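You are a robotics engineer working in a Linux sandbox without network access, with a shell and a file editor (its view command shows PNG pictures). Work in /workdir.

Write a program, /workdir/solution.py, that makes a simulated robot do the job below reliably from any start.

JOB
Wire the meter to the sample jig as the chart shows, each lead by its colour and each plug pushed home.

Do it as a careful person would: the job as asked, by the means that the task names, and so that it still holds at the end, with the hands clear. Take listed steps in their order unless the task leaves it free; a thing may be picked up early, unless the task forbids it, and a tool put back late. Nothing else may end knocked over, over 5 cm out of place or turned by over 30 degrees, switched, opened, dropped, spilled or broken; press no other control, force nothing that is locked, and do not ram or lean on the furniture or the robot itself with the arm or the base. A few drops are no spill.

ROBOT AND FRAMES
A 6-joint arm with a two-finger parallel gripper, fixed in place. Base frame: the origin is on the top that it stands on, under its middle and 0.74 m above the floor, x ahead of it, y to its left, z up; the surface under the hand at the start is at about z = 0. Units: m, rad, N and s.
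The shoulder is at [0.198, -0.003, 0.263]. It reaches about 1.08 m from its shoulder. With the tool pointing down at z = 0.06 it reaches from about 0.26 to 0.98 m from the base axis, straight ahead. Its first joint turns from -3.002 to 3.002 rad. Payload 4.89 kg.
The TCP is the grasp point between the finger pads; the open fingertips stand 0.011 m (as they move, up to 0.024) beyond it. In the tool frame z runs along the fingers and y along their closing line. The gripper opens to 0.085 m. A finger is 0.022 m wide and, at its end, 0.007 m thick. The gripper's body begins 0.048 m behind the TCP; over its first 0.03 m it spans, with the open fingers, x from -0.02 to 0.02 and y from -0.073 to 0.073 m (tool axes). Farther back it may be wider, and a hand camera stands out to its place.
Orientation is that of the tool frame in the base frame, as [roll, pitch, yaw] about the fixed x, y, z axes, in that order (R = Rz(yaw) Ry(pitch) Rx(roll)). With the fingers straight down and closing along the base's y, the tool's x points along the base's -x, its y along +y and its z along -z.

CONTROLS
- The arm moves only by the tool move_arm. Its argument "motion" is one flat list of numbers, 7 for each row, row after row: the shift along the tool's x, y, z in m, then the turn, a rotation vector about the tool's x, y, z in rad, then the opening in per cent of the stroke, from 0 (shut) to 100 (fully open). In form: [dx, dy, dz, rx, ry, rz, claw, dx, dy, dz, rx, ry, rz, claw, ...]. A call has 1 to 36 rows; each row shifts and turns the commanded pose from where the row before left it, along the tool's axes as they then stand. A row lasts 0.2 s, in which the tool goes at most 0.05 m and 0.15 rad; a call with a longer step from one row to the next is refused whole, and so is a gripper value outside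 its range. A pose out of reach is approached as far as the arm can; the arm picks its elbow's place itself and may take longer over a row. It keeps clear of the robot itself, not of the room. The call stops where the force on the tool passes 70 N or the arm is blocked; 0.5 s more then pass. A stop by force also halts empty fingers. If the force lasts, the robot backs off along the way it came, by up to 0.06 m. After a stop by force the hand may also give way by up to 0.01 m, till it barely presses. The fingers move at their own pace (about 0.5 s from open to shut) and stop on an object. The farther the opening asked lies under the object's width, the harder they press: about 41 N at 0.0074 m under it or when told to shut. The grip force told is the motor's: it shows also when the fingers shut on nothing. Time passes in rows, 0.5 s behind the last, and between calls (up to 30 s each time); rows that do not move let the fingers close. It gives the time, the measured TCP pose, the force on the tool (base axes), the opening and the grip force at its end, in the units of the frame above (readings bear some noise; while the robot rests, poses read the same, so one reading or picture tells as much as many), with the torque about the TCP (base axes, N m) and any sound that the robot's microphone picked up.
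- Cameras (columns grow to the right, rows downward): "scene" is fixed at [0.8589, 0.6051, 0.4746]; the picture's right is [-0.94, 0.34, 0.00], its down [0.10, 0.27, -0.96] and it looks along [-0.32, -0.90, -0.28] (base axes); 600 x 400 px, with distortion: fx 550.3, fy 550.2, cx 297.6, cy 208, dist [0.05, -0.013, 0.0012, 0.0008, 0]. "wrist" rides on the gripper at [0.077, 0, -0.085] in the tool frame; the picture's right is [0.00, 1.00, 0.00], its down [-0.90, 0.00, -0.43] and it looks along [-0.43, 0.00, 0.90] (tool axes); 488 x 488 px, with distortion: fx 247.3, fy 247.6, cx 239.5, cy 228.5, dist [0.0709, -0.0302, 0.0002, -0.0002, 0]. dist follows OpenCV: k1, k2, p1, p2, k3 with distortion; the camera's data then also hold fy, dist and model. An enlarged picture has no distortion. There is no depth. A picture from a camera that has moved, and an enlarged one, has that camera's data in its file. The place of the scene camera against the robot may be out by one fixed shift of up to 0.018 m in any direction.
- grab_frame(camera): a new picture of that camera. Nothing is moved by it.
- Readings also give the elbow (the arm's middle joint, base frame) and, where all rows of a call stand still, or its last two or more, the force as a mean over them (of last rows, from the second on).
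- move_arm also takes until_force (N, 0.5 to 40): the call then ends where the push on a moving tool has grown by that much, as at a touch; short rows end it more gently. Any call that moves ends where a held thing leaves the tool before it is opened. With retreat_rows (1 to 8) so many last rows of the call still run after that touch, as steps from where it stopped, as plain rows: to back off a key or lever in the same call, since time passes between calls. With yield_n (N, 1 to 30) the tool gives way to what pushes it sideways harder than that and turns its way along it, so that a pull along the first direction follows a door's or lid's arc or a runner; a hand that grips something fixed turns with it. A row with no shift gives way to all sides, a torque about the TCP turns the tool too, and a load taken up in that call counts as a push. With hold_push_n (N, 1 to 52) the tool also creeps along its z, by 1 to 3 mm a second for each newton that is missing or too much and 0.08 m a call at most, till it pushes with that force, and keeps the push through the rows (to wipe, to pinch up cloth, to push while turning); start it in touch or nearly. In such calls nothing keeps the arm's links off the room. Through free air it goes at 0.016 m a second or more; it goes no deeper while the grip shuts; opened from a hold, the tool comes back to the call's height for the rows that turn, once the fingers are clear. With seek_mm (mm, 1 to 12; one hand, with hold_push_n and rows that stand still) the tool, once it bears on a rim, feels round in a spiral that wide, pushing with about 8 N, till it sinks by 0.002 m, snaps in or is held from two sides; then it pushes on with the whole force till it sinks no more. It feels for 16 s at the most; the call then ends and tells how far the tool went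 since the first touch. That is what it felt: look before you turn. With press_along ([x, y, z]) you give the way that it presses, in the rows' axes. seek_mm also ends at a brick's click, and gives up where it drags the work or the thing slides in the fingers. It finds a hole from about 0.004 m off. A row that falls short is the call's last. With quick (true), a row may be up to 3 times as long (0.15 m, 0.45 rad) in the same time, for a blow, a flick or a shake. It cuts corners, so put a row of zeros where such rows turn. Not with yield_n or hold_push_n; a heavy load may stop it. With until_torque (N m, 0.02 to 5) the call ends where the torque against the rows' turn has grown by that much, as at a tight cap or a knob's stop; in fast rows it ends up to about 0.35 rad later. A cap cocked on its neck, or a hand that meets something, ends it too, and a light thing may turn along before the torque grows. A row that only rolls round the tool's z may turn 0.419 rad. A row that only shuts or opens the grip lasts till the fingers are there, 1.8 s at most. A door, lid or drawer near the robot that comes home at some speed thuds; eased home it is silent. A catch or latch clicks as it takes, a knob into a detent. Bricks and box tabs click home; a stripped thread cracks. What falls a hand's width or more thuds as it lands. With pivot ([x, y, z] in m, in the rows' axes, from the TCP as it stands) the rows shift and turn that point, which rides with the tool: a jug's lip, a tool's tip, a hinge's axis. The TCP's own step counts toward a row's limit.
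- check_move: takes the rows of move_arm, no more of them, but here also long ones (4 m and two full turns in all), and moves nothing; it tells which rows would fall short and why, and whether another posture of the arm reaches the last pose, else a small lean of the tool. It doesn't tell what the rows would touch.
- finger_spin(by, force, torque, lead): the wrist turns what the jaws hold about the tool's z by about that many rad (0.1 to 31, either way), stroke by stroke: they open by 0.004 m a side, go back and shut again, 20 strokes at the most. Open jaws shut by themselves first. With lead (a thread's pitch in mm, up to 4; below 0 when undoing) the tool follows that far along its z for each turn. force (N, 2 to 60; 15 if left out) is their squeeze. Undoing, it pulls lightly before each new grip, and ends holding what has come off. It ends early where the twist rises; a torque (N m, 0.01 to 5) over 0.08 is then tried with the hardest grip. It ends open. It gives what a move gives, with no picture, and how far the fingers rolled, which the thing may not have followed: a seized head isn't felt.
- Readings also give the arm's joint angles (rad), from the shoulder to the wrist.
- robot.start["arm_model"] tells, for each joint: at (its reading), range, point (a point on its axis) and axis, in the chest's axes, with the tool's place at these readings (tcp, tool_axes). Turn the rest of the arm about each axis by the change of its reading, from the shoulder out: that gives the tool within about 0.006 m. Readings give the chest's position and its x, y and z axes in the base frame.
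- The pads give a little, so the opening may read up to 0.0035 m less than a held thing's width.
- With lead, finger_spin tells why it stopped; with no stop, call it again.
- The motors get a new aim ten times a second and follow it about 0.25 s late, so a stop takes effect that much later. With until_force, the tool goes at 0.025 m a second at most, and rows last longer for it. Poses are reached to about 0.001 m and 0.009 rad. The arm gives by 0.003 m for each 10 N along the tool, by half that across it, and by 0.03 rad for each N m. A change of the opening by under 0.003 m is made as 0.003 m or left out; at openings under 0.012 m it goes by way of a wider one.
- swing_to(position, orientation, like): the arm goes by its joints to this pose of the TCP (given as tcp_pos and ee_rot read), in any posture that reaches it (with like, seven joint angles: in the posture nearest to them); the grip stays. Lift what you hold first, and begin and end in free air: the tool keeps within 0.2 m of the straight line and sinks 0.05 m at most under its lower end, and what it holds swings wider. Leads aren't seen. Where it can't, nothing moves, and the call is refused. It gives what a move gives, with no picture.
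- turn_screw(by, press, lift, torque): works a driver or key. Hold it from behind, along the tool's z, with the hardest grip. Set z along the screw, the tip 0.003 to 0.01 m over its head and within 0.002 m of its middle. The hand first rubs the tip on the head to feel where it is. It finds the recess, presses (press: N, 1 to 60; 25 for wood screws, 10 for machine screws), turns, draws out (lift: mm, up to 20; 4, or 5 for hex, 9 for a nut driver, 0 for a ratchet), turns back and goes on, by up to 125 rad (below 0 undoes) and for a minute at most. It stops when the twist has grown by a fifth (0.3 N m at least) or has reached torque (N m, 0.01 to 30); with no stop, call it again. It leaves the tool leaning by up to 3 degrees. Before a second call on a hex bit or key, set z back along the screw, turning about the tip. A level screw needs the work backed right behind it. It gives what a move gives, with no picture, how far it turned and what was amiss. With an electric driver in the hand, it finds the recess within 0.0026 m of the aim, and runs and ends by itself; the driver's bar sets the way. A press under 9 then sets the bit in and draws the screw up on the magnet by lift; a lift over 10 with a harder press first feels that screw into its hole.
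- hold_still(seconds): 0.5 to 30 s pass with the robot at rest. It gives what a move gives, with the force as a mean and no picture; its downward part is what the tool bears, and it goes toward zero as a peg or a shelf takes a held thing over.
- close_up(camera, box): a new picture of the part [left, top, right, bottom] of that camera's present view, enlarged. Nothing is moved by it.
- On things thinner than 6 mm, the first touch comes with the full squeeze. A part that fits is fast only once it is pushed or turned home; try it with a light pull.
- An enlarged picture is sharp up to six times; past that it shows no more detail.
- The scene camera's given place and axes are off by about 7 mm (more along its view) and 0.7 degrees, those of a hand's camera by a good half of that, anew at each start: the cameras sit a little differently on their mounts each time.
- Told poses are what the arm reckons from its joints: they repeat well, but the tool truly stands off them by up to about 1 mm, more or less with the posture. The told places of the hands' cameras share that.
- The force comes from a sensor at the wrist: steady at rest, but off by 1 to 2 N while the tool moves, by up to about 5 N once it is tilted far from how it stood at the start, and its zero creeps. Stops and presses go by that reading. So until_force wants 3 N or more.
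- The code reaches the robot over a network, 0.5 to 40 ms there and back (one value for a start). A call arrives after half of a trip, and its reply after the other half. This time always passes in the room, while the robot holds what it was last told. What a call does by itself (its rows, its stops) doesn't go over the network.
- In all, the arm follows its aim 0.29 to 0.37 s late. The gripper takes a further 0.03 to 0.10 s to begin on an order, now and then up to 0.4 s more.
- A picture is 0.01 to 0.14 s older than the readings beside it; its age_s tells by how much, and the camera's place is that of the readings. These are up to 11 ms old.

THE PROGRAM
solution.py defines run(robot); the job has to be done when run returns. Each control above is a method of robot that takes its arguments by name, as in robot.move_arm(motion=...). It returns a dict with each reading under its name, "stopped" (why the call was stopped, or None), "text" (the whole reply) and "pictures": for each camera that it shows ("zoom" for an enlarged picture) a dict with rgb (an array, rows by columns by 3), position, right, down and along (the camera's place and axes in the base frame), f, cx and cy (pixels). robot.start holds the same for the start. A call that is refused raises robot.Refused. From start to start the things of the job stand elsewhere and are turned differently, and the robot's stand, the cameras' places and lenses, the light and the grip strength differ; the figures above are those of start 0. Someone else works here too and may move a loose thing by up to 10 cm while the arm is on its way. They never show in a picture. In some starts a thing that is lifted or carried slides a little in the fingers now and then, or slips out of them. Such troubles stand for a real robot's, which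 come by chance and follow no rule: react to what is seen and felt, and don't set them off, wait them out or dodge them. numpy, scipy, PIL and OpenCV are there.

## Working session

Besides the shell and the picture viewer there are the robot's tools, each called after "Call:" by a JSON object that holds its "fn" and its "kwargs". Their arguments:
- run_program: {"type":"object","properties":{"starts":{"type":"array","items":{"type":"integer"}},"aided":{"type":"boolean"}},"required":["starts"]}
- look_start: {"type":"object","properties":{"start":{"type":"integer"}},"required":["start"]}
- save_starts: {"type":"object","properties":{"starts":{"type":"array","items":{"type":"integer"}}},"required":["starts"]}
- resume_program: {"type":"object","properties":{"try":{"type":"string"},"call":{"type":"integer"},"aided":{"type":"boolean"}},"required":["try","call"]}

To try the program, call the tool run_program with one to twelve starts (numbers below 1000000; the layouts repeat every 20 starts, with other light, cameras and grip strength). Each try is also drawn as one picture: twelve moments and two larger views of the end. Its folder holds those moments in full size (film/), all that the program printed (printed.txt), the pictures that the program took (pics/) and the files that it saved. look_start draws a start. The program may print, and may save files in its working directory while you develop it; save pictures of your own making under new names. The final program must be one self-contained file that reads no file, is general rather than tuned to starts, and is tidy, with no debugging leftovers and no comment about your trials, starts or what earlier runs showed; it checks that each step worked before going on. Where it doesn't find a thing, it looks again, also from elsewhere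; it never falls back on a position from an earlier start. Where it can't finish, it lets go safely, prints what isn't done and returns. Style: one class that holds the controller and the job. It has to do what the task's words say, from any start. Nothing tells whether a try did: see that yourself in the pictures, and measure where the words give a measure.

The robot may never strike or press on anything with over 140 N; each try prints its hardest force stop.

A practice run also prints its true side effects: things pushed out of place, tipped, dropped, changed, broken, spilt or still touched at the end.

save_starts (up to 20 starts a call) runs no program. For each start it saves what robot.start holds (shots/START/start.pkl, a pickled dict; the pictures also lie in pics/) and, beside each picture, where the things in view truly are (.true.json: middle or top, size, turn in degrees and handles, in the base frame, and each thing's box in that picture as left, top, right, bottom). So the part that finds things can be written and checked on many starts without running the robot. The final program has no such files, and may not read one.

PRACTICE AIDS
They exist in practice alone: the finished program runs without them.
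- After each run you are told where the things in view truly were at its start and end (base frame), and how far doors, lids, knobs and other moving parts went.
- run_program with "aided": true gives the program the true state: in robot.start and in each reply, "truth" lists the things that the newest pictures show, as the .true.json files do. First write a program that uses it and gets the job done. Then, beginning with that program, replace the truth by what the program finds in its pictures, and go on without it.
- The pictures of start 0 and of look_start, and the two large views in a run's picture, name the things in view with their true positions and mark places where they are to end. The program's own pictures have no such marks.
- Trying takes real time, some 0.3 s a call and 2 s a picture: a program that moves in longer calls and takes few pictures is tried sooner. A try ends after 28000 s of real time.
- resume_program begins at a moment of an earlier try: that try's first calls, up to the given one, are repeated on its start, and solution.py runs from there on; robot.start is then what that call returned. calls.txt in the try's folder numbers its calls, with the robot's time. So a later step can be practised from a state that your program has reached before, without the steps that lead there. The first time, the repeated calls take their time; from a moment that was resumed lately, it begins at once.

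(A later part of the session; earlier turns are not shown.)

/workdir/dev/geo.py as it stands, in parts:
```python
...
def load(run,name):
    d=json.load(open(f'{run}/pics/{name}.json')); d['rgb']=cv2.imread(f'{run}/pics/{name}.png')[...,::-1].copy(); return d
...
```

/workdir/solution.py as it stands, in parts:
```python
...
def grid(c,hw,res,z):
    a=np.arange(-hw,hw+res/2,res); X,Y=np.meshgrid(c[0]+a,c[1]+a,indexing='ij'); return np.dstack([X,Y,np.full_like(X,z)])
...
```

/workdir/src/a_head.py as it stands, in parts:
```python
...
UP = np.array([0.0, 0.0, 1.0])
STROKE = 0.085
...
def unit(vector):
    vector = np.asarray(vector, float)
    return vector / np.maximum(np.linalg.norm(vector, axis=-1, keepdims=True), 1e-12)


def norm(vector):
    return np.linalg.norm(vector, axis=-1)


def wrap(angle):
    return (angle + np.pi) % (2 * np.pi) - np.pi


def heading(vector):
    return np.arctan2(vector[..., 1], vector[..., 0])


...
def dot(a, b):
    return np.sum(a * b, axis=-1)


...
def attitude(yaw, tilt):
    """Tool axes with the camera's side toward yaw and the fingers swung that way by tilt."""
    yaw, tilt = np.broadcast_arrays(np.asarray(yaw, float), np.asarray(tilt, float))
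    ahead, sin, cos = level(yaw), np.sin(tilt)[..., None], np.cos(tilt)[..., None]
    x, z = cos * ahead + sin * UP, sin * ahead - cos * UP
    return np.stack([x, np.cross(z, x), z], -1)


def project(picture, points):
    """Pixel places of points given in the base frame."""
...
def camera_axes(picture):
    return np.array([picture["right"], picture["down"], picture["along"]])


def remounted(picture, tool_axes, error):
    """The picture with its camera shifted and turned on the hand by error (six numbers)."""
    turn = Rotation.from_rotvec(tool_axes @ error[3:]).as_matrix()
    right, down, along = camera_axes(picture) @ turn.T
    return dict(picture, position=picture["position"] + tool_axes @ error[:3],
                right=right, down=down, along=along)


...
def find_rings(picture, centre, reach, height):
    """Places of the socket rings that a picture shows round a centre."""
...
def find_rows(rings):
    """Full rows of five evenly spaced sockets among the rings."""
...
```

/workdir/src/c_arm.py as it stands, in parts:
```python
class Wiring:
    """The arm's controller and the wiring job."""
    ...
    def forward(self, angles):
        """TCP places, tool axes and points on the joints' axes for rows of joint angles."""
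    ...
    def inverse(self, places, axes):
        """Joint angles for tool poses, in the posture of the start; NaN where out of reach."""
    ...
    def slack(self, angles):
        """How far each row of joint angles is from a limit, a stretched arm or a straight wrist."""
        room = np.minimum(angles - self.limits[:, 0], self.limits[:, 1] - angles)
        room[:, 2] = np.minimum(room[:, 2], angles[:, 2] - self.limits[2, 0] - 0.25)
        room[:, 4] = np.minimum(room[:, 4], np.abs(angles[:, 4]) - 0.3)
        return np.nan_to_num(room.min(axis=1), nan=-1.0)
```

View /workdir/view/a.png

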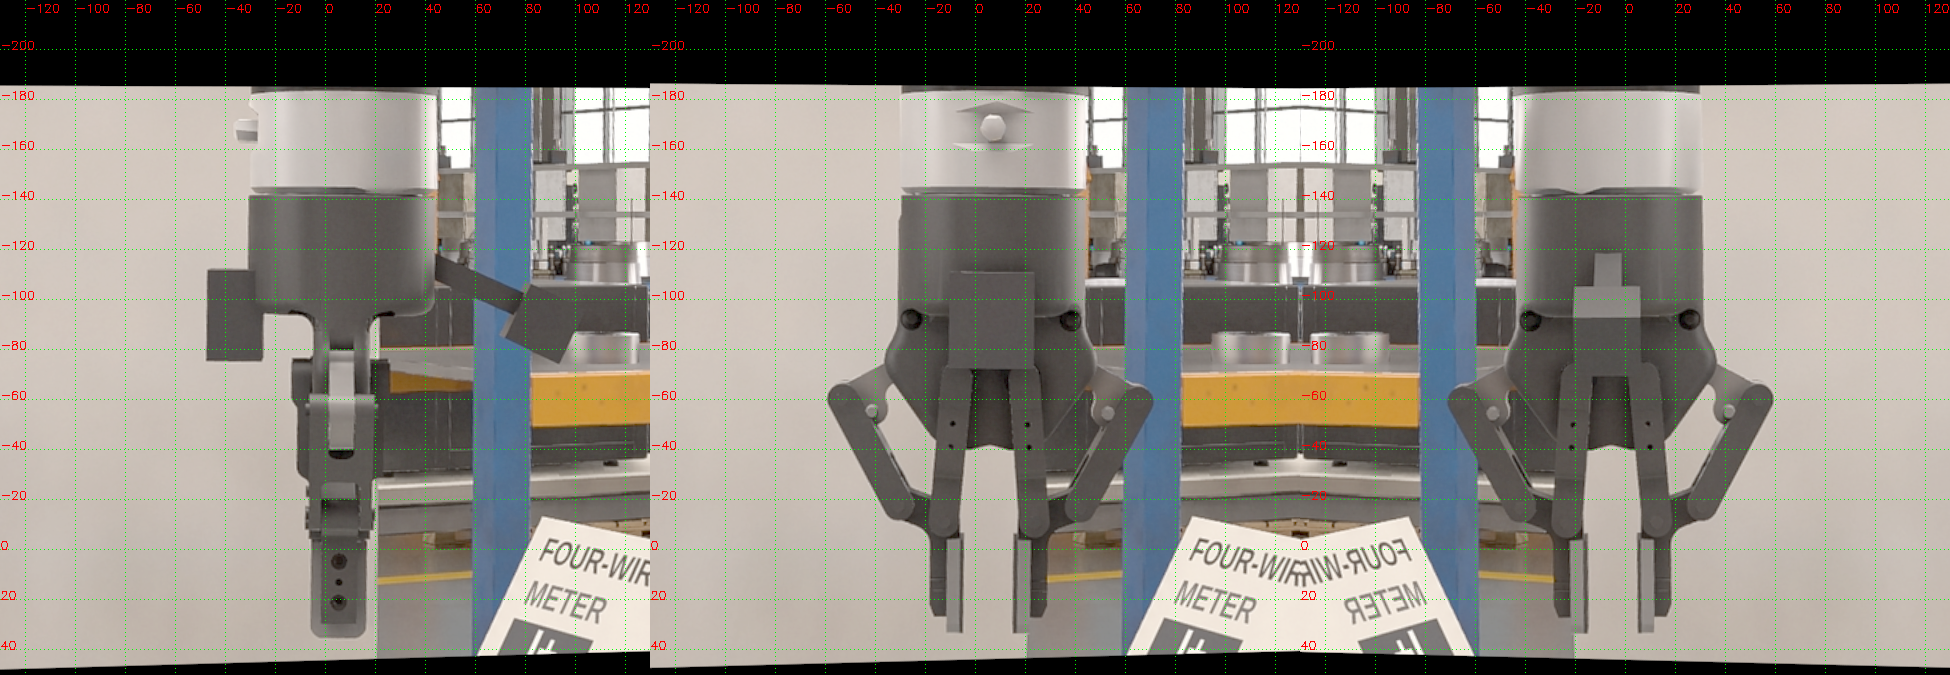

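```bash
cd /workdir; cat > src/b_hand.py <<'E'

# The hand, in tool axes.
CAMERA_PLACE = np.array([0.077, 0.0, -0.085])
SIGHT = unit([-0.25, 0.0, 0.97])  # a line of sight that passes clear of the fingers
FINGER_END = 0.024
FINGER_HALF_WIDTH = 0.011
FINGER_THICKNESS = 0.0075


def hand_spheres(opening):
    """Spheres (x, y, z, radius) that cover the hand at a small opening."""
    pad = opening / 2
    half = [(x, pad + 0.0035, 0.020, 0.004) for x in (-0.0075, 0.0075)]
    half += [(x, pad + 0.007, z, 0.007) for x in (-0.005, 0.005) for z in (0.012, 0.002, -0.009)]
    for share in np.linspace(0, 1, 5):
        y, z = pad + 0.024 + share * (0.033 - pad), -0.027 - 0.042 * share
        half += [(x, y, z, 0.008) for x in (-0.006, 0.006)]
    half += [(x, 0.012, z, 0.011) for x in (-0.009, 0.009) for z in (-0.028, -0.048, -0.068)]
    half += [(0, 0.026, -0.085, 0.018), (-0.042, 0.008, -0.092, 0.013), (-0.042, 0.008, -0.112, 0.013)]
    spheres = half + [(x, -y, z, r) for x, y, z, r in half]
    spheres += [(0, 0, z, 0.041) for z in (-0.125, -0.16, -0.2)]
    spheres += [(0.079, 0, -0.099, 0.021), (0.053, 0, -0.115, 0.011), (0, 0, -0.255, 0.055)]
    return np.array(spheres)


def box_distance(points, boxes):
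    """Distance of points from the nearest of some boxes, each given as (low corner, high corner)."""
    over = np.maximum(boxes[:, 0] - points[..., None, :], points[..., None, :] - boxes[:, 1])
    return (norm(np.maximum(over, 0)) + np.minimum(over.max(axis=-1), 0)).min(axis=-1)

E
cat > src/d_move.py <<'E'
    def clearance(self, angles, opening=0.02):
        """The least gap between the arm, at each row of joint angles, and the fixed things."""
        places, axes, joints = self.forward(np.nan_to_num(angles))
        hand = hand_spheres(opening)
        forearm_end = joints[:, 3] - 0.025 * unit(joints[:, 4] - joints[:, 3])
        links = [joints[:, 3] + share * (joints[:, 4] - joints[:, 3]) for share in (-0.3, 0.1, 0.55, 1)]
        links += [forearm_end + share * (joints[:, 2] - forearm_end) for share in (0.2, 0.4)]
        points = np.concatenate([places[:, None] + hand[:, :3] @ axes.transpose(0, 2, 1),
                                 np.stack(links, 1)], 1)
        radii = np.r_[hand[:, 3], np.full(len(links), 0.05)]
        gap = np.minimum(box_distance(self.on_bench(points), self.obstacles()),
                         box_distance(points, ROBOT_STAND)) - radii
        above_table = points[..., 2] - radii - self.origin[2]
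        above_table[:, :len(hand)][:, hand[:, 2] > -0.02] = np.inf
        return np.minimum(gap, above_table).min(axis=1)

    def workable(self, places, axes, margin=0.003, opening=0.02):
        """Which of these tool poses the arm can take without touching a fixed thing."""
        angles = self.inverse(places, axes)
        good = self.slack(angles) > 0.04
        if good.any():
            good[good] = self.clearance(angles[good], opening) > margin
        return good

    # ------------------------------------------------------------------ motion

    def measured(self):
        return (np.array(self.reading["tcp_pos"], float),
                Rotation.from_euler("xyz", self.reading["ee_rot"]).as_matrix())

    def follow(self, places, axes, **options):
        """Takes the tool through these poses, a row for each; tells why it stopped early, if so."""
        for first in range(0, len(places), 36):
            motion = []
            for place, frame in zip(places[first:first + 36], axes[first:first + 36]):
                motion += [*(self.aim[1].T @ (place - self.aim[0])),
                           *Rotation.from_matrix(self.aim[1].T @ frame).as_rotvec(),
                           100 * self.opening / STROKE]
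                self.aim = place, frame
            self.reading = self.robot.move_arm(motion=[float(x) for x in motion], **options)
            self.heard += self.reading["text"] if "heard" in self.reading["text"] else ""
            if self.reading["stopped"] or "out of reach" in self.reading["text"]:
                self.aim = self.measured()
                return self.reading["stopped"] or "out of reach"
        return None

    def glide(self, place, axes=None, step=0.02, **options):
        """Moves the tool along a straight line, by at most step in each row."""
        start, frame = self.aim
        turn = Rotation.from_matrix(frame.T @ (frame if axes is None else axes)).as_rotvec()
        rows = int(max(norm(place - start) / step, norm(turn) / 0.1)) + 1
        share = np.arange(1, rows + 1)[:, None] / rows
        return self.follow(start + share * (place - start),
                           frame @ Rotation.from_rotvec(share * turn).as_matrix(), **options)

    def rest(self, rows=1):
        """Lets the arm and the fingers come to rest, and takes the pose reached as the aim."""
        self.follow([self.aim[0]] * rows, [self.aim[1]] * rows)
        self.aim = self.measured()

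    def set_opening(self, opening):
        self.opening = opening
        self.rest()

    def joint_path(self, poses, speed=1.0):
        """Joint angles, a row for each step, from the present pose through these poses."""
        keys = self.inverse([pose[0] for pose in [self.aim] + poses],
                            [pose[1] for pose in [self.aim] + poses])
        if np.isnan(keys).any():
            return None
        fine = np.concatenate([np.linspace(a, b, 24, endpoint=False)
                               for a, b in zip(keys, keys[1:])] + [keys[-1:]])
        places, axes, _ = self.forward(fine)
        turns = Rotation.from_matrix(axes[:-1].transpose(0, 2, 1) @ axes[1:]).magnitude()
        effort = np.maximum(norm(np.diff(places, axis=0)) / 0.045, turns / 0.135) / speed
        done = np.r_[0, np.cumsum(effort + 1e-9)]
        pace = np.ones(int(done[-1]) + 3)
        pace[[0, -1]] = 0.4
        marks = np.cumsum(pace) * done[-1] / pace.sum()
        return np.stack([np.interp(marks, done, column) for column in fine.T], 1)

    def run_path(self, angles):
        places, axes, _ = self.forward(angles)
        return self.follow(places, axes)

    def travel(self, place, axes):
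        """Goes to a pose over the top of whatever stands in the way."""
        best = None
        for height in (0.0, 0.2, 0.26, 0.33, 0.42):
            vias = [self.raised(pose, height) for pose in (self.aim, (place, axes))]
            angles = self.joint_path(vias + [(place, axes)])
            if angles is None:
                continue
            gaps = self.clearance(angles)
            tips = self.forward(angles)[0]
            away = np.minimum(norm(tips - self.aim[0]), norm(tips - place))
            need = np.minimum(min(gaps[0], gaps[-1], 0.02) - 0.005 + 0.6 * away, TRAVEL_GAP)
            shortfall = np.max(need - gaps)
            if best is None or shortfall < best[0]:
                best = shortfall, angles, gaps.min()
            if shortfall <= 0:
                break
        if best is None or (best[0] > 0 and best[2] < 0):
            raise RuntimeError("there is no free way for the arm")
        if self.run_path(best[1]):
            raise RuntimeError("the arm was stopped on its way")

    def raised(self, pose, height):
        """The pose lifted to a height, and drawn in toward the base as far as reach demands."""
        place, axes = pose
        lifted = np.array([place[0], place[1], max(place[2], height)])
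        inward = unit((self.joint_points[0] - place) * [1, 1, 0])
        options = lifted + np.arange(0, 0.2, 0.02)[:, None] * inward
        good = self.slack(self.inverse(options, [axes] * len(options))) > -0.1
        return (options[good.argmax()] if good.any() and height > place[2] else place), axes

    # ------------------------------------------------------------------ looking

    def snapshot(self, points=None):
        """A wrist picture, enlarged round the points if some are given."""
        axes = self.measured()[1]
        if points is None:
            picture = self.robot.grab_frame(camera="wrist")["pictures"]["wrist"]
        else:
            size = np.array(self.lens["rgb"].shape[1::-1])
            pixels = project(self.expected_view(), points)
            half = np.clip(np.ptp(pixels, axis=0).max() / 2, size.min() / 12, size.min() / 2)
            middle = np.clip((pixels.min(axis=0) + pixels.max(axis=0)) / 2, half, size - half)
            box = [float(x) for x in np.r_[middle - half, middle + half]]
            picture = self.robot.close_up(camera="wrist", box=box)["pictures"]["zoom"]
        return remounted(picture, axes, self.mount_error)

    def expected_view(self):
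        """The wrist camera's data for the present pose."""
        place, axes = self.measured()
        turn = axes @ self.home[1].T
        right, down, along = camera_axes(self.lens) @ turn.T
        view = dict(self.lens, position=place + turn @ (self.lens["position"] - self.home[0]),
                    right=right, down=down, along=along)
        return remounted(view, axes, self.mount_error)

    def view_from(self, target, distance, direction, yaw=None):
        """Brings the wrist camera to look at a target from about this direction and distance."""
        yaws, tilts = (grid.ravel() for grid in np.meshgrid(
            np.arange(32) * np.pi / 16, np.arange(-0.6, 1.0, 0.1)))
        axes = attitude(yaws, tilts)
        sights = axes @ SIGHT
        for reach in distance * np.array([1.0, 1.25, 1.55]):
            places = target - reach * sights - axes @ CAMERA_PLACE
            cost = 4 * norm(sights + unit(direction))
            cost += 0.1 * norm(self.inverse(places, axes) - self.inverse(*self.aim))
            if yaw is not None:
                cost += np.abs(wrap(yaws - yaw))
            good = self.workable(places, axes, VIEW_GAP)
            if good.any() and cost[good].min() < 2.5:
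                best = np.flatnonzero(good)[cost[good].argmin()]
                self.travel(places[best], axes[best])
                self.rest()
                return True
        return False

E
cat > dev/collect.py <<'E'
    def set_up(self,start):
        self.lens=start['pictures']['wrist']; self.heard=''
    def on_bench(self,points):
        return (points-self.origin)@self.bench.T
    def obstacles(self):
        return np.array([[[-0.29,-0.15,-1],[0.29,0.046,0.056]],[[0.03,-0.13,-1],[0.27,-0.06,0.09]],[[-0.4,-0.6,-1],[0.4,-0.15,0.12]],[[-0.4,-0.6,-1],[0.4,-0.21,0.28]]])
ROBOT_STAND=np.array([[[-0.2,-0.2,-1],[0.22,0.2,0.11]]]); TRAVEL_GAP=0.06; VIEW_GAP=0.03
import pickle,time
def run(robot):
    w=Wiring(robot); t0=time.time(); D=dict(cal=[],map=[],plug=[])
    rows=find_rows(find_rings(robot.start['pictures']['scene'],w.aim[0],0.9,0.05))
    S=np.vstack(rows); S=S[np.argsort(S[:,1])]; u=unit(S[9]-S[0]); v=np.cross(u,UP)
    w.origin=S.mean(0)*[1,1,0]; w.bench=np.array([u,v,UP]); D['S']=S
    w.glide(np.r_[w.aim[0][:2],0.42],step=0.04)
    back=heading(-v)
    for k,yaw,tilt,d in [(7,0,0.0,0.33),(7,-1.4,0.1,0.2),(7,0,-0.5,0.2),(7,1.4,0.1,0.2),(7,0.2,0.9,0.17),(2,0.4,0.9,0.17),(2,1.4,0.0,0.2),(2,0,-0.4,0.3),(2,-1.2,0.0,0.2)]:
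        R=attitude(back+yaw,tilt); p=S[k]-d*R@SIGHT-R@CAMERA_PLACE
        if not w.workable(p,R,0.015)[0]: print('skip',k,yaw,tilt); continue
        w.travel(p,R); w.rest()
        D['cal'].append((w.measured(),w.snapshot(),w.snapshot(S[k]+np.outer([-0.08,0.08],u))))
    for uu in (-0.22,0.0,0.22):
        X=w.origin+uu*u+0.15*v
        print(w.view_from(X,0.36,UP,back))
        D['map'].append((w.measured(),w.snapshot(),w.snapshot(X+np.outer([-0.18,0.18],u))))
    r=robot.grab_frame(camera='scene'); D['truth']=r['truth']; D['scene']=r['pictures']['scene']
    P=sorted([t for t in r['truth'] if 'plug' in t['name']],key=lambda t:(np.dot(t['centre']-w.origin,u)>0,np.dot(t['centre'],v)))
    for t in P:
        X=np.array(t['centre']); L=[]
        for d in (UP,):
            if w.view_from(X,0.24,d+0.1*v): L.append((w.measured(),w.snapshot(X+0.07*np.array([u,-u,v,-v]))))
        D['plug'].append((t,L))
    pickle.dump(D,open('data.pkl','wb')); print('real',time.time()-t0)
E
cat src/a_head.py src/b_hand.py src/c_arm.py src/d_move.py dev/collect.py > solution.py
```

```text
(no output)
```

Call:
{"fn": "run_program", "kwargs": {"starts": [0,19], "aided": true}}

```text
start 0: the program ran to its end; ended at 70 s after 68 calls; force stops 0; side effects: none; picture: runs/006_start0/film.png
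truly, at the start (base frame, m): red lead middle [0.548, -0.596, 0.003]; red plug middle [0.549, -0.864, 0.007], turned -9.0 degrees; red plug middle [0.546, -0.328, 0.007], turned -135.0 degrees; yellow lead middle [0.572, -0.501, 0.003]; yellow plug middle [0.573, -0.769, 0.006], turned 0.0 degrees; yellow plug middle [0.571, -0.233, 0.006], turned -179.0 degrees; blue lead middle [0.436, -0.404, 0.003]; blue plug middle [0.48, -0.659, 0.006], turned -7.0 degrees; blue plug middle [0.4, -0.144, 0.006], turned -172.0 degrees; black lead middle [0.454, -0.494, 0.004]; black plug middle [0.446, -0.759, 0.006], turned 180.0 degrees; black plug middle [0.461, -0.229, 0.006], turned 6.0 degrees; green lead middle [0.391, -0.533, 0.003]; green plug middle [0.401, -0.801, 0.007], turned -174.0 degrees; green plug middle [0.382, -0.265, 0.007], turned -3.0 degrees; wiring chart middle [0.066, -0.514, 0.133], turned 91.0 degrees
truly, at the end (base frame, m): red lead middle [0.548, -0.596, 0.003]; red plug middle [0.546, -0.328, 0.007], turned -135.0 degrees; yellow lead middle [0.572, -0.501, 0.003]; yellow plug middle [0.573, -0.769, 0.006], turned 0.0 degrees; yellow plug middle [0.571, -0.233, 0.006], turned -179.0 degrees; blue lead middle [0.436, -0.404, 0.003]; blue plug middle [0.48, -0.659, 0.006], turned -7.0 degrees; blue plug middle [0.4, -0.144, 0.006], turned -172.0 degrees; black lead middle [0.454, -0.494, 0.004]; black plug middle [0.446, -0.759, 0.006], turned 180.0 degrees; black plug middle [0.461, -0.229, 0.006], turned 6.0 degrees; green lead middle [0.391, -0.533, 0.003]; green plug middle [0.401, -0.801, 0.007], turned -174.0 degrees; green plug middle [0.382, -0.265, 0.007], turned -3.0 degrees
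skip 7 0.2 0.9
skip 2 0.4 0.9
skip 2 0 -0.4
True
True
True
real 69.18552446365356

start 19: the program ran to its end; ended at 69 s after 68 calls; force stops 0; side effects: none; picture: runs/006_start19/film.png
truly, at the start (base frame, m): red lead middle [0.718, 0.082, 0.003]; red plug middle [0.913, -0.102, 0.007], turned 39.0 degrees; red plug middle [0.522, 0.265, 0.007], turned -69.0 degrees; yellow lead middle [0.776, -0.044, 0.003]; yellow plug middle [0.975, -0.223, 0.006], turned 48.0 degrees; yellow plug middle [0.576, 0.135, 0.006], turned -131.0 degrees; blue lead middle [0.703, -0.013, 0.003]; blue plug middle [0.892, -0.203, 0.006], turned 45.0 degrees; blue plug middle [0.513, 0.176, 0.006], turned -134.0 degrees; black lead middle [0.694, -0.071, 0.003]; black plug middle [0.882, -0.262, 0.007], turned -129.0 degrees; black plug middle [0.505, 0.119, 0.007], turned -132.0 degrees; green lead middle [0.595, -0.05, 0.003]; green plug middle [0.782, -0.242, 0.007], turned -135.0 degrees; green plug middle [0.407, 0.141, 0.007], turned 39.0 degrees; wiring chart middle [0.389, -0.309, 0.133], turned 132.0 degrees
truly, at the end (base frame, m): red lead middle [0.718, 0.082, 0.003]; red plug middle [0.522, 0.265, 0.007], turned -69.0 degrees; yellow lead middle [0.776, -0.044, 0.003]; yellow plug middle [0.576, 0.135, 0.006], turned -131.0 degrees; blue lead middle [0.703, -0.013, 0.003]; blue plug middle [0.892, -0.203, 0.006], turned 45.0 degrees; blue plug middle [0.513, 0.176, 0.006], turned -134.0 degrees; black lead middle [0.694, -0.071, 0.003]; black plug middle [0.882, -0.262, 0.007], turned -129.0 degrees; black plug middle [0.505, 0.119, 0.007], turned -132.0 degrees; green lead middle [0.595, -0.05, 0.003]; green plug middle [0.782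, -0.242, 0.007], turned -135.0 degrees; green plug middle [0.407, 0.141, 0.007], turned 39.0 degrees
skip 7 0.2 0.9
skip 2 0.4 0.9
skip 2 0 -0.4
True
True
True
real 68.24467253684998
```

```bash
cd /workdir; cat > dev/lib.py <<'E'
import pickle,glob,types,sys,os,time
for _f in sorted(glob.glob('/workdir/src/[ab]*.py')): exec(open(_f).read())
np.set_printoptions(precision=4,suppress=True,linewidth=200)
def mont(ims,n,out,labels=None):
    h=max(i.shape[0] for i in ims); w=max(i.shape[1] for i in ims); L=[]
    for k,i in enumerate(ims):
        c=np.zeros((h,w,3),np.uint8); c[:i.shape[0],:i.shape[1]]=i[...,::-1] if i.ndim==3 else i[...,None]
        if labels: cv2.putText(c,str(labels[k]),(4,16),0,0.55,(255,0,255),2)
        L.append(c)
    while len(L)%n: L.append(np.zeros((h,w,3),np.uint8))
    cv2.imwrite(out,np.vstack([np.hstack(L[k:k+n]) for k in range(0,len(L),n)]))
E
cat > /tmp/t.py <<'E'
exec(open('dev/lib.py').read())
D=pickle.load(open('runs/006_start0/data.pkl','rb'))
mont([c[1]['rgb'] for c in D['map']]+[c[2]['rgb'] for c in D['map']]+[L[0][1]['rgb'] for t,L in D['plug'] if L],4,'view/a.png')
E
python3 /tmp/t.py
```

```text
(no output)
```

View /workdir/view/a.png

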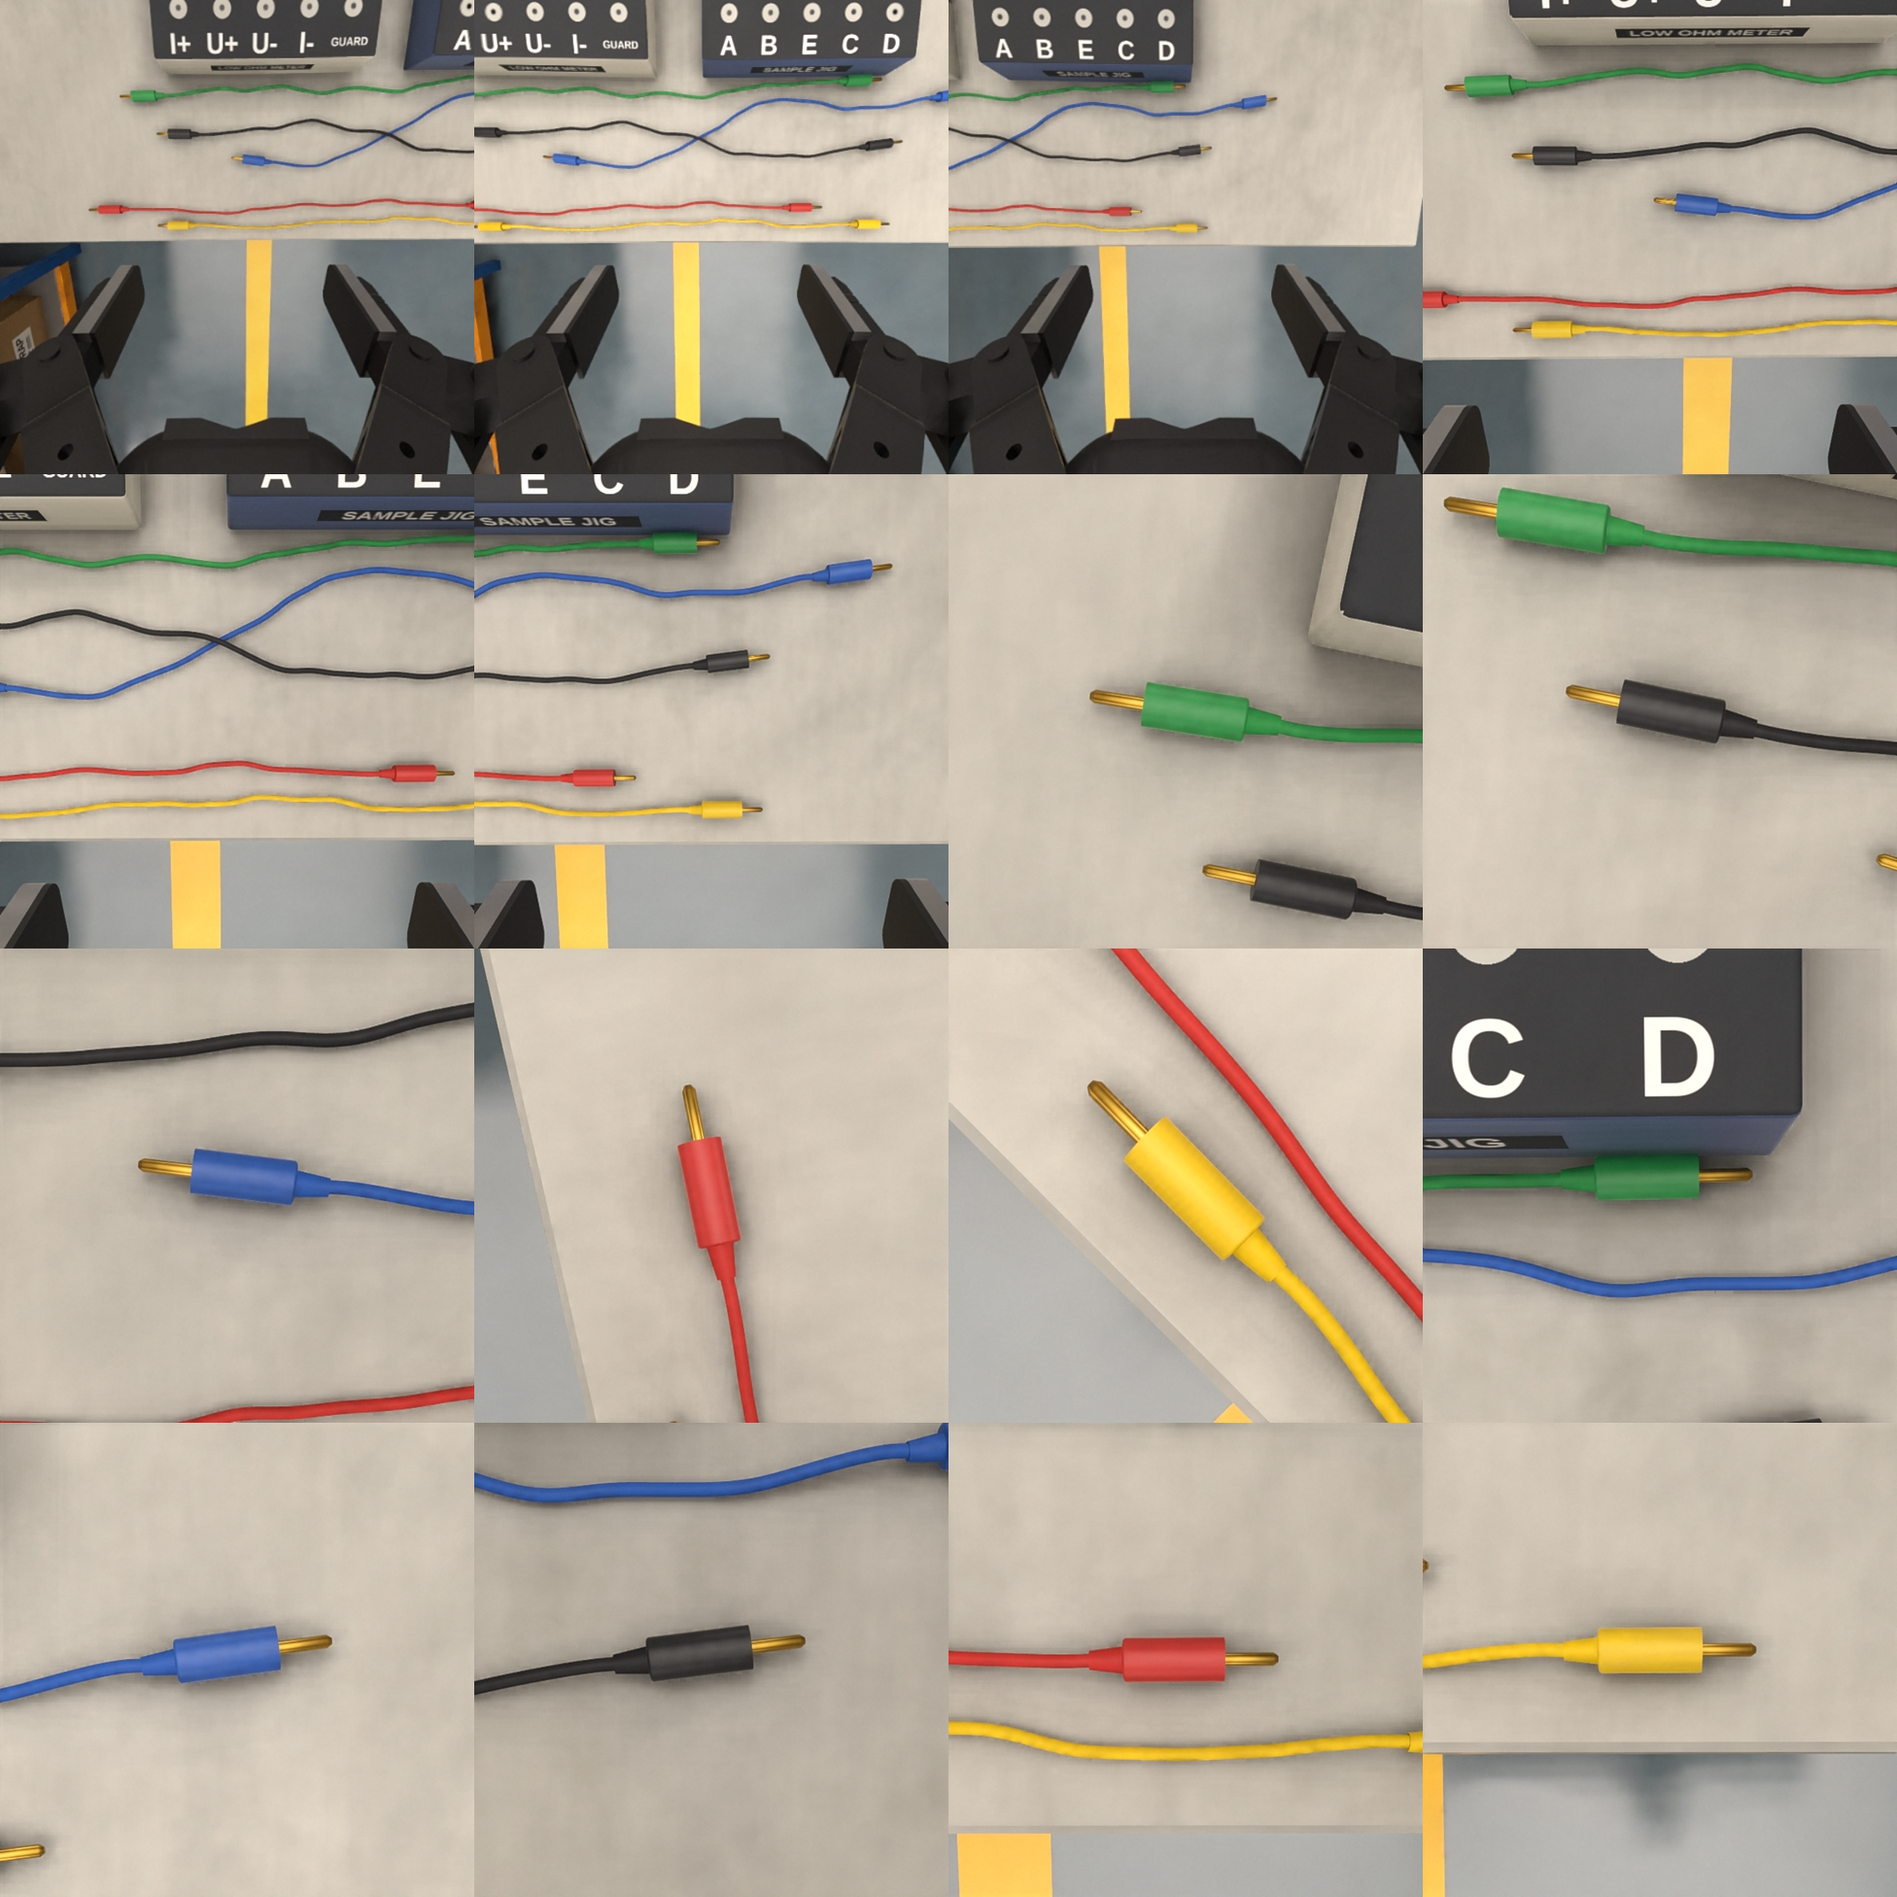

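```bash
cd /workdir; sed -i 's/(7,0.2,0.9,0.17),(2,0.4,0.9,0.17),(2,1.4,0.0,0.2),(2,0,-0.4,0.3)/(7,0.2,0.9,0.21),(2,0.5,0.9,0.21),(2,1.4,0.0,0.2),(3,0,-0.1,0.36)/' dev/collect.py; cat src/a_head.py src/b_hand.py src/c_arm.py src/d_move.py dev/collect.py > solution.py
```

```text
(no output)
```

Call:
{"fn": "run_program", "kwargs": {"starts": [1,2,3,4,5,6,7,8,9], "aided": true}}

```text
start 1: the program ran to its end; ended at 80 s after 80 calls; force stops 0; side effects: none; picture: runs/007_start1/film.png
truly, at the start (base frame, m): red lead middle [0.607, -0.458, 0.003]; red plug middle [0.596, -0.726, 0.007], turned -11.0 degrees; red plug middle [0.619, -0.19, 0.007], turned -118.0 degrees; yellow lead middle [0.433, -0.557, 0.003]; yellow plug middle [0.431, -0.825, 0.006], turned -1.0 degrees; yellow plug middle [0.434, -0.289, 0.006], turned 179.0 degrees; blue lead middle [0.537, -0.452, 0.003]; blue plug middle [0.541, -0.72, 0.006], turned 0.0 degrees; blue plug middle [0.533, -0.184, 0.006], turned -179.0 degrees; black lead middle [0.444, -0.354, 0.003]; black plug middle [0.471, -0.621, 0.007], turned -164.0 degrees; black plug middle [0.415, -0.088, 0.007], turned -171.0 degrees; green lead middle [0.479, -0.457, 0.003]; green plug middle [0.498, -0.724, 0.007], turned -172.0 degrees; green plug middle [0.458, -0.19, 0.007], turned -116.0 degrees; wiring chart middle [0.126, -0.354, 0.133], turned 92.0 degrees
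truly, at the end (base frame, m): red lead middle [0.607, -0.458, 0.003]; red plug middle [0.596, -0.726, 0.007], turned -11.0 degrees; red plug middle [0.619, -0.19, 0.007], turned -118.0 degrees; yellow lead middle [0.433, -0.557, 0.003]; yellow plug middle [0.431, -0.825, 0.006], turned -1.0 degrees; yellow plug middle [0.434, -0.289, 0.006], turned 179.0 degrees; blue lead middle [0.537, -0.452, 0.003]; blue plug middle [0.541, -0.72, 0.006], turned 0.0 degrees; blue plug middle [0.533, -0.184, 0.006], turned -179.0 degrees; black lead middle [0.444, -0.354, 0.003]; black plug middle [0.471, -0.621, 0.007], turned -164.0 degrees; black plug middle [0.415, -0.088, 0.007], turned -171.0 degrees; green lead middle [0.479, -0.457, 0.003]; green plug middle [0.498, -0.724, 0.007], turned -172.0 degrees; green plug middle [0.458, -0.19, 0.007], turned -116.0 degrees
True
True
True
real 89.6423442363739

start 2: the program ran to its end; ended at 81 s after 80 calls; force stops 0; side effects: none; picture: runs/007_start2/film.png
truly, at the start (base frame, m): red lead middle [0.574, -0.362, 0.003]; red plug middle [0.613, -0.612, 0.006], turned 166.0 degrees; red plug middle [0.522, -0.109, 0.006], turned -1.0 degrees; yellow lead middle [0.567, -0.462, 0.004]; yellow plug middle [0.568, -0.727, 0.006], turned -180.0 degrees; yellow plug middle [0.572, -0.199, 0.006], turned 12.0 degrees; blue lead middle [0.624, -0.506, 0.002]; blue plug middle [0.587, -0.761, 0.006], turned -173.0 degrees; blue plug middle [0.612, -0.272, 0.006], turned 41.0 degrees; black lead middle [0.464, -0.549, 0.003]; black plug middle [0.434, -0.815, 0.007], turned -24.0 degrees; black plug middle [0.494, -0.283, 0.007], turned 178.0 degrees; green lead middle [0.442, -0.401, 0.003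]; green plug middle [0.479, -0.664, 0.007], turned -164.0 degrees; green plug middle [0.428, -0.134, 0.006], turned 2.0 degrees; wiring chart middle [0.084, -0.481, 0.133], turned 83.0 degrees
truly, at the end (base frame, m): red lead middle [0.574, -0.362, 0.003]; red plug middle [0.522, -0.109, 0.006], turned -1.0 degrees; yellow lead middle [0.567, -0.462, 0.004]; yellow plug middle [0.572, -0.199, 0.006], turned 12.0 degrees; blue lead middle [0.624, -0.506, 0.002]; blue plug middle [0.612, -0.272, 0.006], turned 41.0 degrees; black lead middle [0.464, -0.549, 0.003]; black plug middle [0.434, -0.815, 0.007], turned -24.0 degrees; black plug middle [0.494, -0.283, 0.007], turned 178.0 degrees; green lead middle [0.442, -0.401, 0.003]; green plug middle [0.479, -0.664, 0.007], turned -164.0 degrees; green plug middle [0.428, -0.134, 0.006], turned 2.0 degrees
True
True
True
real 88.44276523590088

start 3: the program ran to its end; ended at 77 s after 80 calls; force stops 0; side effects: none; picture: runs/007_start3/film.png
truly, at the start (base frame, m): red lead middle [0.519, -0.427, 0.003]; red plug middle [0.514, -0.694, 0.006], turned 179.0 degrees; red plug middle [0.526, -0.159, 0.006], turned -1.0 degrees; yellow lead middle [0.472, -0.366, 0.003]; yellow plug middle [0.467, -0.633, 0.006], turned -2.0 degrees; yellow plug middle [0.477, -0.098, 0.006], turned 180.0 degrees; blue lead middle [0.436, -0.466, 0.005]; blue plug middle [0.386, -0.727, 0.006], turned 179.0 degrees; blue plug middle [0.54, -0.221, 0.006], turned -32.0 degrees; black lead middle [0.391, -0.367, 0.003]; black plug middle [0.403, -0.634, 0.007], turned 178.0 degrees; black plug middle [0.406, -0.101, 0.007], turned 171.0 degrees; green lead middle [0.362, -0.359, 0.003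]; green plug middle [0.351, -0.627, 0.007], turned -178.0 degrees; green plug middle [0.372, -0.091, 0.007], turned -121.0 degrees
truly, at the end (base frame, m): red lead middle [0.519, -0.427, 0.003]; red plug middle [0.514, -0.694, 0.006], turned 179.0 degrees; red plug middle [0.526, -0.159, 0.006], turned -1.0 degrees; yellow lead middle [0.472, -0.366, 0.003]; yellow plug middle [0.477, -0.098, 0.006], turned 180.0 degrees; blue lead middle [0.436, -0.466, 0.005]; blue plug middle [0.54, -0.221, 0.006], turned -32.0 degrees; black lead middle [0.391, -0.367, 0.003]; black plug middle [0.406, -0.101, 0.007], turned 171.0 degrees; green lead middle [0.362, -0.359, 0.003]; green plug middle [0.372, -0.091, 0.007], turned -121.0 degrees
True
True
True
real 82.30742144584656

start 4: the program ran to its end; ended at 80 s after 80 calls; force stops 0; side effects: none; picture: runs/007_start4/film.png
truly, at the start (base frame, m): red lead middle [0.559, -0.532, 0.003]; red plug middle [0.542, -0.799, 0.007], turned -12.0 degrees; red plug middle [0.575, -0.264, 0.007], turned -119.0 degrees; yellow lead middle [0.396, -0.395, 0.026]; yellow plug middle [0.434, -0.637, 0.006], turned 31.0 degrees; yellow plug middle [0.435, -0.143, 0.006], turned -2.0 degrees; blue lead middle [0.404, -0.549, 0.004]; blue plug middle [0.373, -0.81, 0.006], turned -7.0 degrees; blue plug middle [0.52, -0.321, 0.007], turned 132.0 degrees; black lead middle [0.456, -0.472, 0.004]; black plug middle [0.457, -0.738, 0.006], turned 5.0 degrees; black plug middle [0.465, -0.205, 0.006], turned 179.0 degrees; green lead middle [0.443, -0.585, 0.003]; green plug middle [0.487, -0.849, 0.007], turned -163.0 degrees; green plug middle [0.395, -0.322, 0.007], turned -170.0 degrees
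truly, at the end (base frame, m): red lead middle [0.559, -0.532, 0.003]; red plug middle [0.542, -0.799, 0.007], turned -12.0 degrees; red plug middle [0.575, -0.264, 0.007], turned -119.0 degrees; yellow lead middle [0.396, -0.395, 0.026]; yellow plug middle [0.434, -0.637, 0.006], turned 31.0 degrees; yellow plug middle [0.435, -0.143, 0.006], turned -2.0 degrees; blue lead middle [0.404, -0.549, 0.004]; blue plug middle [0.373, -0.81, 0.006], turned -7.0 degrees; blue plug middle [0.52, -0.321, 0.007], turned 132.0 degrees; black lead middle [0.456, -0.472, 0.004]; black plug middle [0.457, -0.738, 0.006], turned 5.0 degrees; black plug middle [0.465, -0.205, 0.006], turned 179.0 degrees; green lead middle [0.443, -0.585, 0.003]; green plug middle [0.487, -0.849, 0.007], turned -163.0 degrees; green plug middle [0.395, -0.322, 0.007], turned -170.0 degrees
True
True
True
real 85.6498806476593

start 5: the program ran to its end; ended at 81 s after 80 calls; force stops 0; side effects: none; picture: runs/007_start5/film.png
truly, at the start (base frame, m): red lead middle [0.517, -0.543, 0.003]; red plug middle [0.524, -0.811, 0.007], turned -1.0 degrees; red plug middle [0.51, -0.275, 0.007], turned -169.0 degrees; yellow lead middle [0.554, -0.509, 0.003]; yellow plug middle [0.555, -0.777, 0.006], turned 0.0 degrees; yellow plug middle [0.553, -0.241, 0.006], turned -179.0 degrees; blue lead middle [0.536, -0.415, 0.003]; blue plug middle [0.583, -0.675, 0.006], turned 25.0 degrees; blue plug middle [0.528, -0.148, 0.007], turned -179.0 degrees; black lead middle [0.489, -0.423, 0.003]; black plug middle [0.486, -0.691, 0.007], turned -173.0 degrees; black plug middle [0.492, -0.155, 0.007], turned -177.0 degrees; green lead middle [0.456, -0.512, 0.003];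 green plug middle [0.427, -0.778, 0.007], turned 168.0 degrees; green plug middle [0.473, -0.244, 0.007], turned -19.0 degrees; wiring chart middle [0.066, -0.542, 0.133], turned 92.0 degrees
truly, at the end (base frame, m): red lead middle [0.517, -0.543, 0.003]; red plug middle [0.524, -0.811, 0.007], turned -1.0 degrees; red plug middle [0.51, -0.275, 0.007], turned -169.0 degrees; yellow lead middle [0.554, -0.509, 0.003]; yellow plug middle [0.555, -0.777, 0.006], turned 0.0 degrees; yellow plug middle [0.553, -0.241, 0.006], turned -179.0 degrees; blue lead middle [0.536, -0.415, 0.003]; blue plug middle [0.583, -0.675, 0.006], turned 25.0 degrees; blue plug middle [0.528, -0.148, 0.007], turned -179.0 degrees; black lead middle [0.489, -0.423, 0.003]; black plug middle [0.486, -0.691, 0.007], turned -173.0 degrees; black plug middle [0.492, -0.155, 0.007], turned -177.0 degrees; green lead middle [0.456, -0.512, 0.003]; green plug middle [0.427, -0.778, 0.007], turned 168.0 degrees; green plug middle [0.473, -0.244, 0.007], turned -19.0 degrees
True
True
True
real 88.67500758171082

start 6: the program ran to its end; ended at 76 s after 80 calls; force stops 0; side effects: none; picture: runs/007_start6/film.png
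truly, at the start (base frame, m): red lead middle [0.592, -0.413, 0.003]; red plug middle [0.588, -0.681, 0.007], turned -13.0 degrees; red plug middle [0.596, -0.145, 0.007], turned -100.0 degrees; yellow lead middle [0.577, -0.328, 0.003]; yellow plug middle [0.566, -0.596, 0.006], turned -3.0 degrees; yellow plug middle [0.587, -0.06, 0.006], turned 178.0 degrees; blue lead middle [0.538, -0.306, 0.003]; blue plug middle [0.551, -0.573, 0.006], turned 5.0 degrees; blue plug middle [0.538, -0.038, 0.006], turned 180.0 degrees; black lead middle [0.503, -0.331, 0.003]; black plug middle [0.501, -0.594, 0.007], turned 6.0 degrees; black plug middle [0.506, -0.067, 0.007], turned -177.0 degrees; green lead middle [0.508, -0.439, 0.004]; green plug middle [0.55, -0.702, 0.006], turned 13.0 degrees; green plug middle [0.46, -0.179, 0.006], turned -178.0 degrees
truly, at the end (base frame, m): red lead middle [0.592, -0.413, 0.003]; red plug middle [0.588, -0.681, 0.007], turned -13.0 degrees; red plug middle [0.596, -0.145, 0.007], turned -100.0 degrees; yellow lead middle [0.577, -0.328, 0.003]; yellow plug middle [0.587, -0.06, 0.006], turned 178.0 degrees; blue lead middle [0.538, -0.306, 0.003]; blue plug middle [0.538, -0.038, 0.006], turned 180.0 degrees; black lead middle [0.503, -0.331, 0.003]; black plug middle [0.501, -0.594, 0.007], turned 6.0 degrees; black plug middle [0.506, -0.067, 0.007], turned -177.0 degrees; green lead middle [0.508, -0.439, 0.004]; green plug middle [0.46, -0.179, 0.006], turned -178.0 degrees
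True
True
True
real 83.45890378952026

start 7: the program ran to its end; ended at 78 s after 80 calls; force stops 0; side effects: none; picture: runs/007_start7/film.png
truly, at the start (base frame, m): red lead middle [0.51, -0.405, 0.003]; red plug middle [0.511, -0.673, 0.007], turned -8.0 degrees; red plug middle [0.51, -0.137, 0.007], turned -115.0 degrees; yellow lead middle [0.456, -0.452, 0.003]; yellow plug middle [0.457, -0.72, 0.006], turned 0.0 degrees; yellow plug middle [0.453, -0.184, 0.006], turned -179.0 degrees; blue lead middle [0.34, -0.343, 0.003]; blue plug middle [0.335, -0.611, 0.006], turned -2.0 degrees; blue plug middle [0.344, -0.075, 0.006], turned 180.0 degrees; black lead middle [0.39, -0.469, 0.003]; black plug middle [0.395, -0.737, 0.007], turned -172.0 degrees; black plug middle [0.384, -0.201, 0.007], turned -176.0 degrees; green lead middle [0.372, -0.554, 0.003]; green plug middle [0.39, -0.821, 0.007], turned -173.0 degrees; green plug middle [0.353, -0.286, 0.007], turned -35.0 degrees; wiring chart middle [-0.031, -0.478, 0.133], turned 96.0 degrees
truly, at the end (base frame, m): red lead middle [0.51, -0.405, 0.003]; red plug middle [0.51, -0.137, 0.007], turned -115.0 degrees; yellow lead middle [0.456, -0.452, 0.003]; yellow plug middle [0.457, -0.72, 0.006], turned 0.0 degrees; yellow plug middle [0.453, -0.184, 0.006], turned -179.0 degrees; blue lead middle [0.34, -0.343, 0.003]; blue plug middle [0.335, -0.611, 0.006], turned -2.0 degrees; blue plug middle [0.344, -0.075, 0.006], turned 180.0 degrees; black lead middle [0.39, -0.469, 0.003]; black plug middle [0.395, -0.737, 0.007], turned -172.0 degrees; black plug middle [0.384, -0.201, 0.007], turned -176.0 degrees; green lead middle [0.372, -0.554, 0.003];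 green plug middle [0.39, -0.821, 0.007], turned -173.0 degrees; green plug middle [0.353, -0.286, 0.007], turned -35.0 degrees
True
True
True
real 84.8329131603241

start 8: the program ran to its end; ended at 81 s after 80 calls; force stops 0; side effects: none; picture: runs/007_start8/film.png
truly, at the start (base frame, m): red lead middle [0.507, -0.527, 0.003]; red plug middle [0.499, -0.795, 0.007], turned -10.0 degrees; red plug middle [0.515, -0.259, 0.007], turned -117.0 degrees; yellow lead middle [0.462, -0.474, 0.003]; yellow plug middle [0.462, -0.742, 0.006], turned -1.0 degrees; yellow plug middle [0.462, -0.206, 0.006], turned -179.0 degrees; blue lead middle [0.399, -0.412, 0.003]; blue plug middle [0.406, -0.68, 0.006], turned 1.0 degrees; blue plug middle [0.392, -0.144, 0.006], turned -178.0 degrees; black lead middle [0.358, -0.578, 0.003]; black plug middle [0.344, -0.841, 0.007], turned 8.0 degrees; black plug middle [0.383, -0.314, 0.007], turned 177.0 degrees; green lead middle [0.348, -0.48, 0.004]; green plug middle [0.38, -0.742, 0.006], turned -163.0 degrees; green plug middle [0.356, -0.214, 0.006], turned 2.0 degrees
truly, at the end (base frame, m): red lead middle [0.507, -0.527, 0.003]; red plug middle [0.515, -0.259, 0.007], turned -117.0 degrees; yellow lead middle [0.462, -0.474, 0.003]; yellow plug middle [0.462, -0.742, 0.006], turned -1.0 degrees; yellow plug middle [0.462, -0.206, 0.006], turned -179.0 degrees; blue lead middle [0.399, -0.412, 0.003]; blue plug middle [0.406, -0.68, 0.006], turned 1.0 degrees; blue plug middle [0.392, -0.144, 0.006], turned -178.0 degrees; black lead middle [0.358, -0.578, 0.003]; black plug middle [0.344, -0.841, 0.007], turned 8.0 degrees; black plug middle [0.383, -0.314, 0.007], turned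 177.0 degrees; green lead middle [0.348, -0.48, 0.004]; green plug middle [0.38, -0.742, 0.006], turned -163.0 degrees; green plug middle [0.356, -0.214, 0.006], turned 2.0 degrees
True
True
True
real 87.57916975021362

start 9: the program ran to its end; ended at 78 s after 80 calls; force stops 0; side effects: none; picture: runs/007_start9/film.png
truly, at the start (base frame, m): red lead middle [0.548, -0.559, 0.003]; red plug middle [0.558, -0.827, 0.007], turned -7.0 degrees; red plug middle [0.539, -0.292, 0.007], turned -133.0 degrees; yellow lead middle [0.528, -0.488, 0.003]; yellow plug middle [0.527, -0.756, 0.006], turned -1.0 degrees; yellow plug middle [0.527, -0.22, 0.006], turned -179.0 degrees; blue lead middle [0.466, -0.565, 0.003]; blue plug middle [0.467, -0.833, 0.006], turned 0.0 degrees; blue plug middle [0.464, -0.297, 0.006], turned -179.0 degrees; black lead middle [0.436, -0.457, 0.003]; black plug middle [0.436, -0.725, 0.007], turned -173.0 degrees; black plug middle [0.436, -0.189, 0.007], turned -177.0 degrees; green lead middle [0.41, -0.556, 0.003]; green plug middle [0.414, -0.824, 0.007], turned -176.0 degrees; green plug middle [0.405, -0.288, 0.007], turned -38.0 degrees; wiring chart middle [0.011, -0.489, 0.133], turned 99.0 degrees
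truly, at the end (base frame, m): red lead middle [0.548, -0.559, 0.003]; red plug middle [0.558, -0.827, 0.007], turned -7.0 degrees; red plug middle [0.539, -0.292, 0.007], turned -133.0 degrees; yellow lead middle [0.528, -0.488, 0.003]; yellow plug middle [0.527, -0.756, 0.006], turned -1.0 degrees; yellow plug middle [0.527, -0.22, 0.006], turned -179.0 degrees; blue lead middle [0.466, -0.565, 0.003]; blue plug middle [0.467, -0.833, 0.006], turned 0.0 degrees; blue plug middle [0.464, -0.297, 0.006], turned -179.0 degrees; black lead middle [0.436, -0.457, 0.003]; black plug middle [0.436, -0.725, 0.007], turned -173.0 degrees; black plug middle [0.436, -0.189, 0.007], turned -177.0 degrees; green lead middle [0.41, -0.556, 0.003]; green plug middle [0.414, -0.824, 0.007], turned -176.0 degrees; green plug middle [0.405, -0.288, 0.007], turned -38.0 degrees
True
True
True
real 85.9688081741333
```

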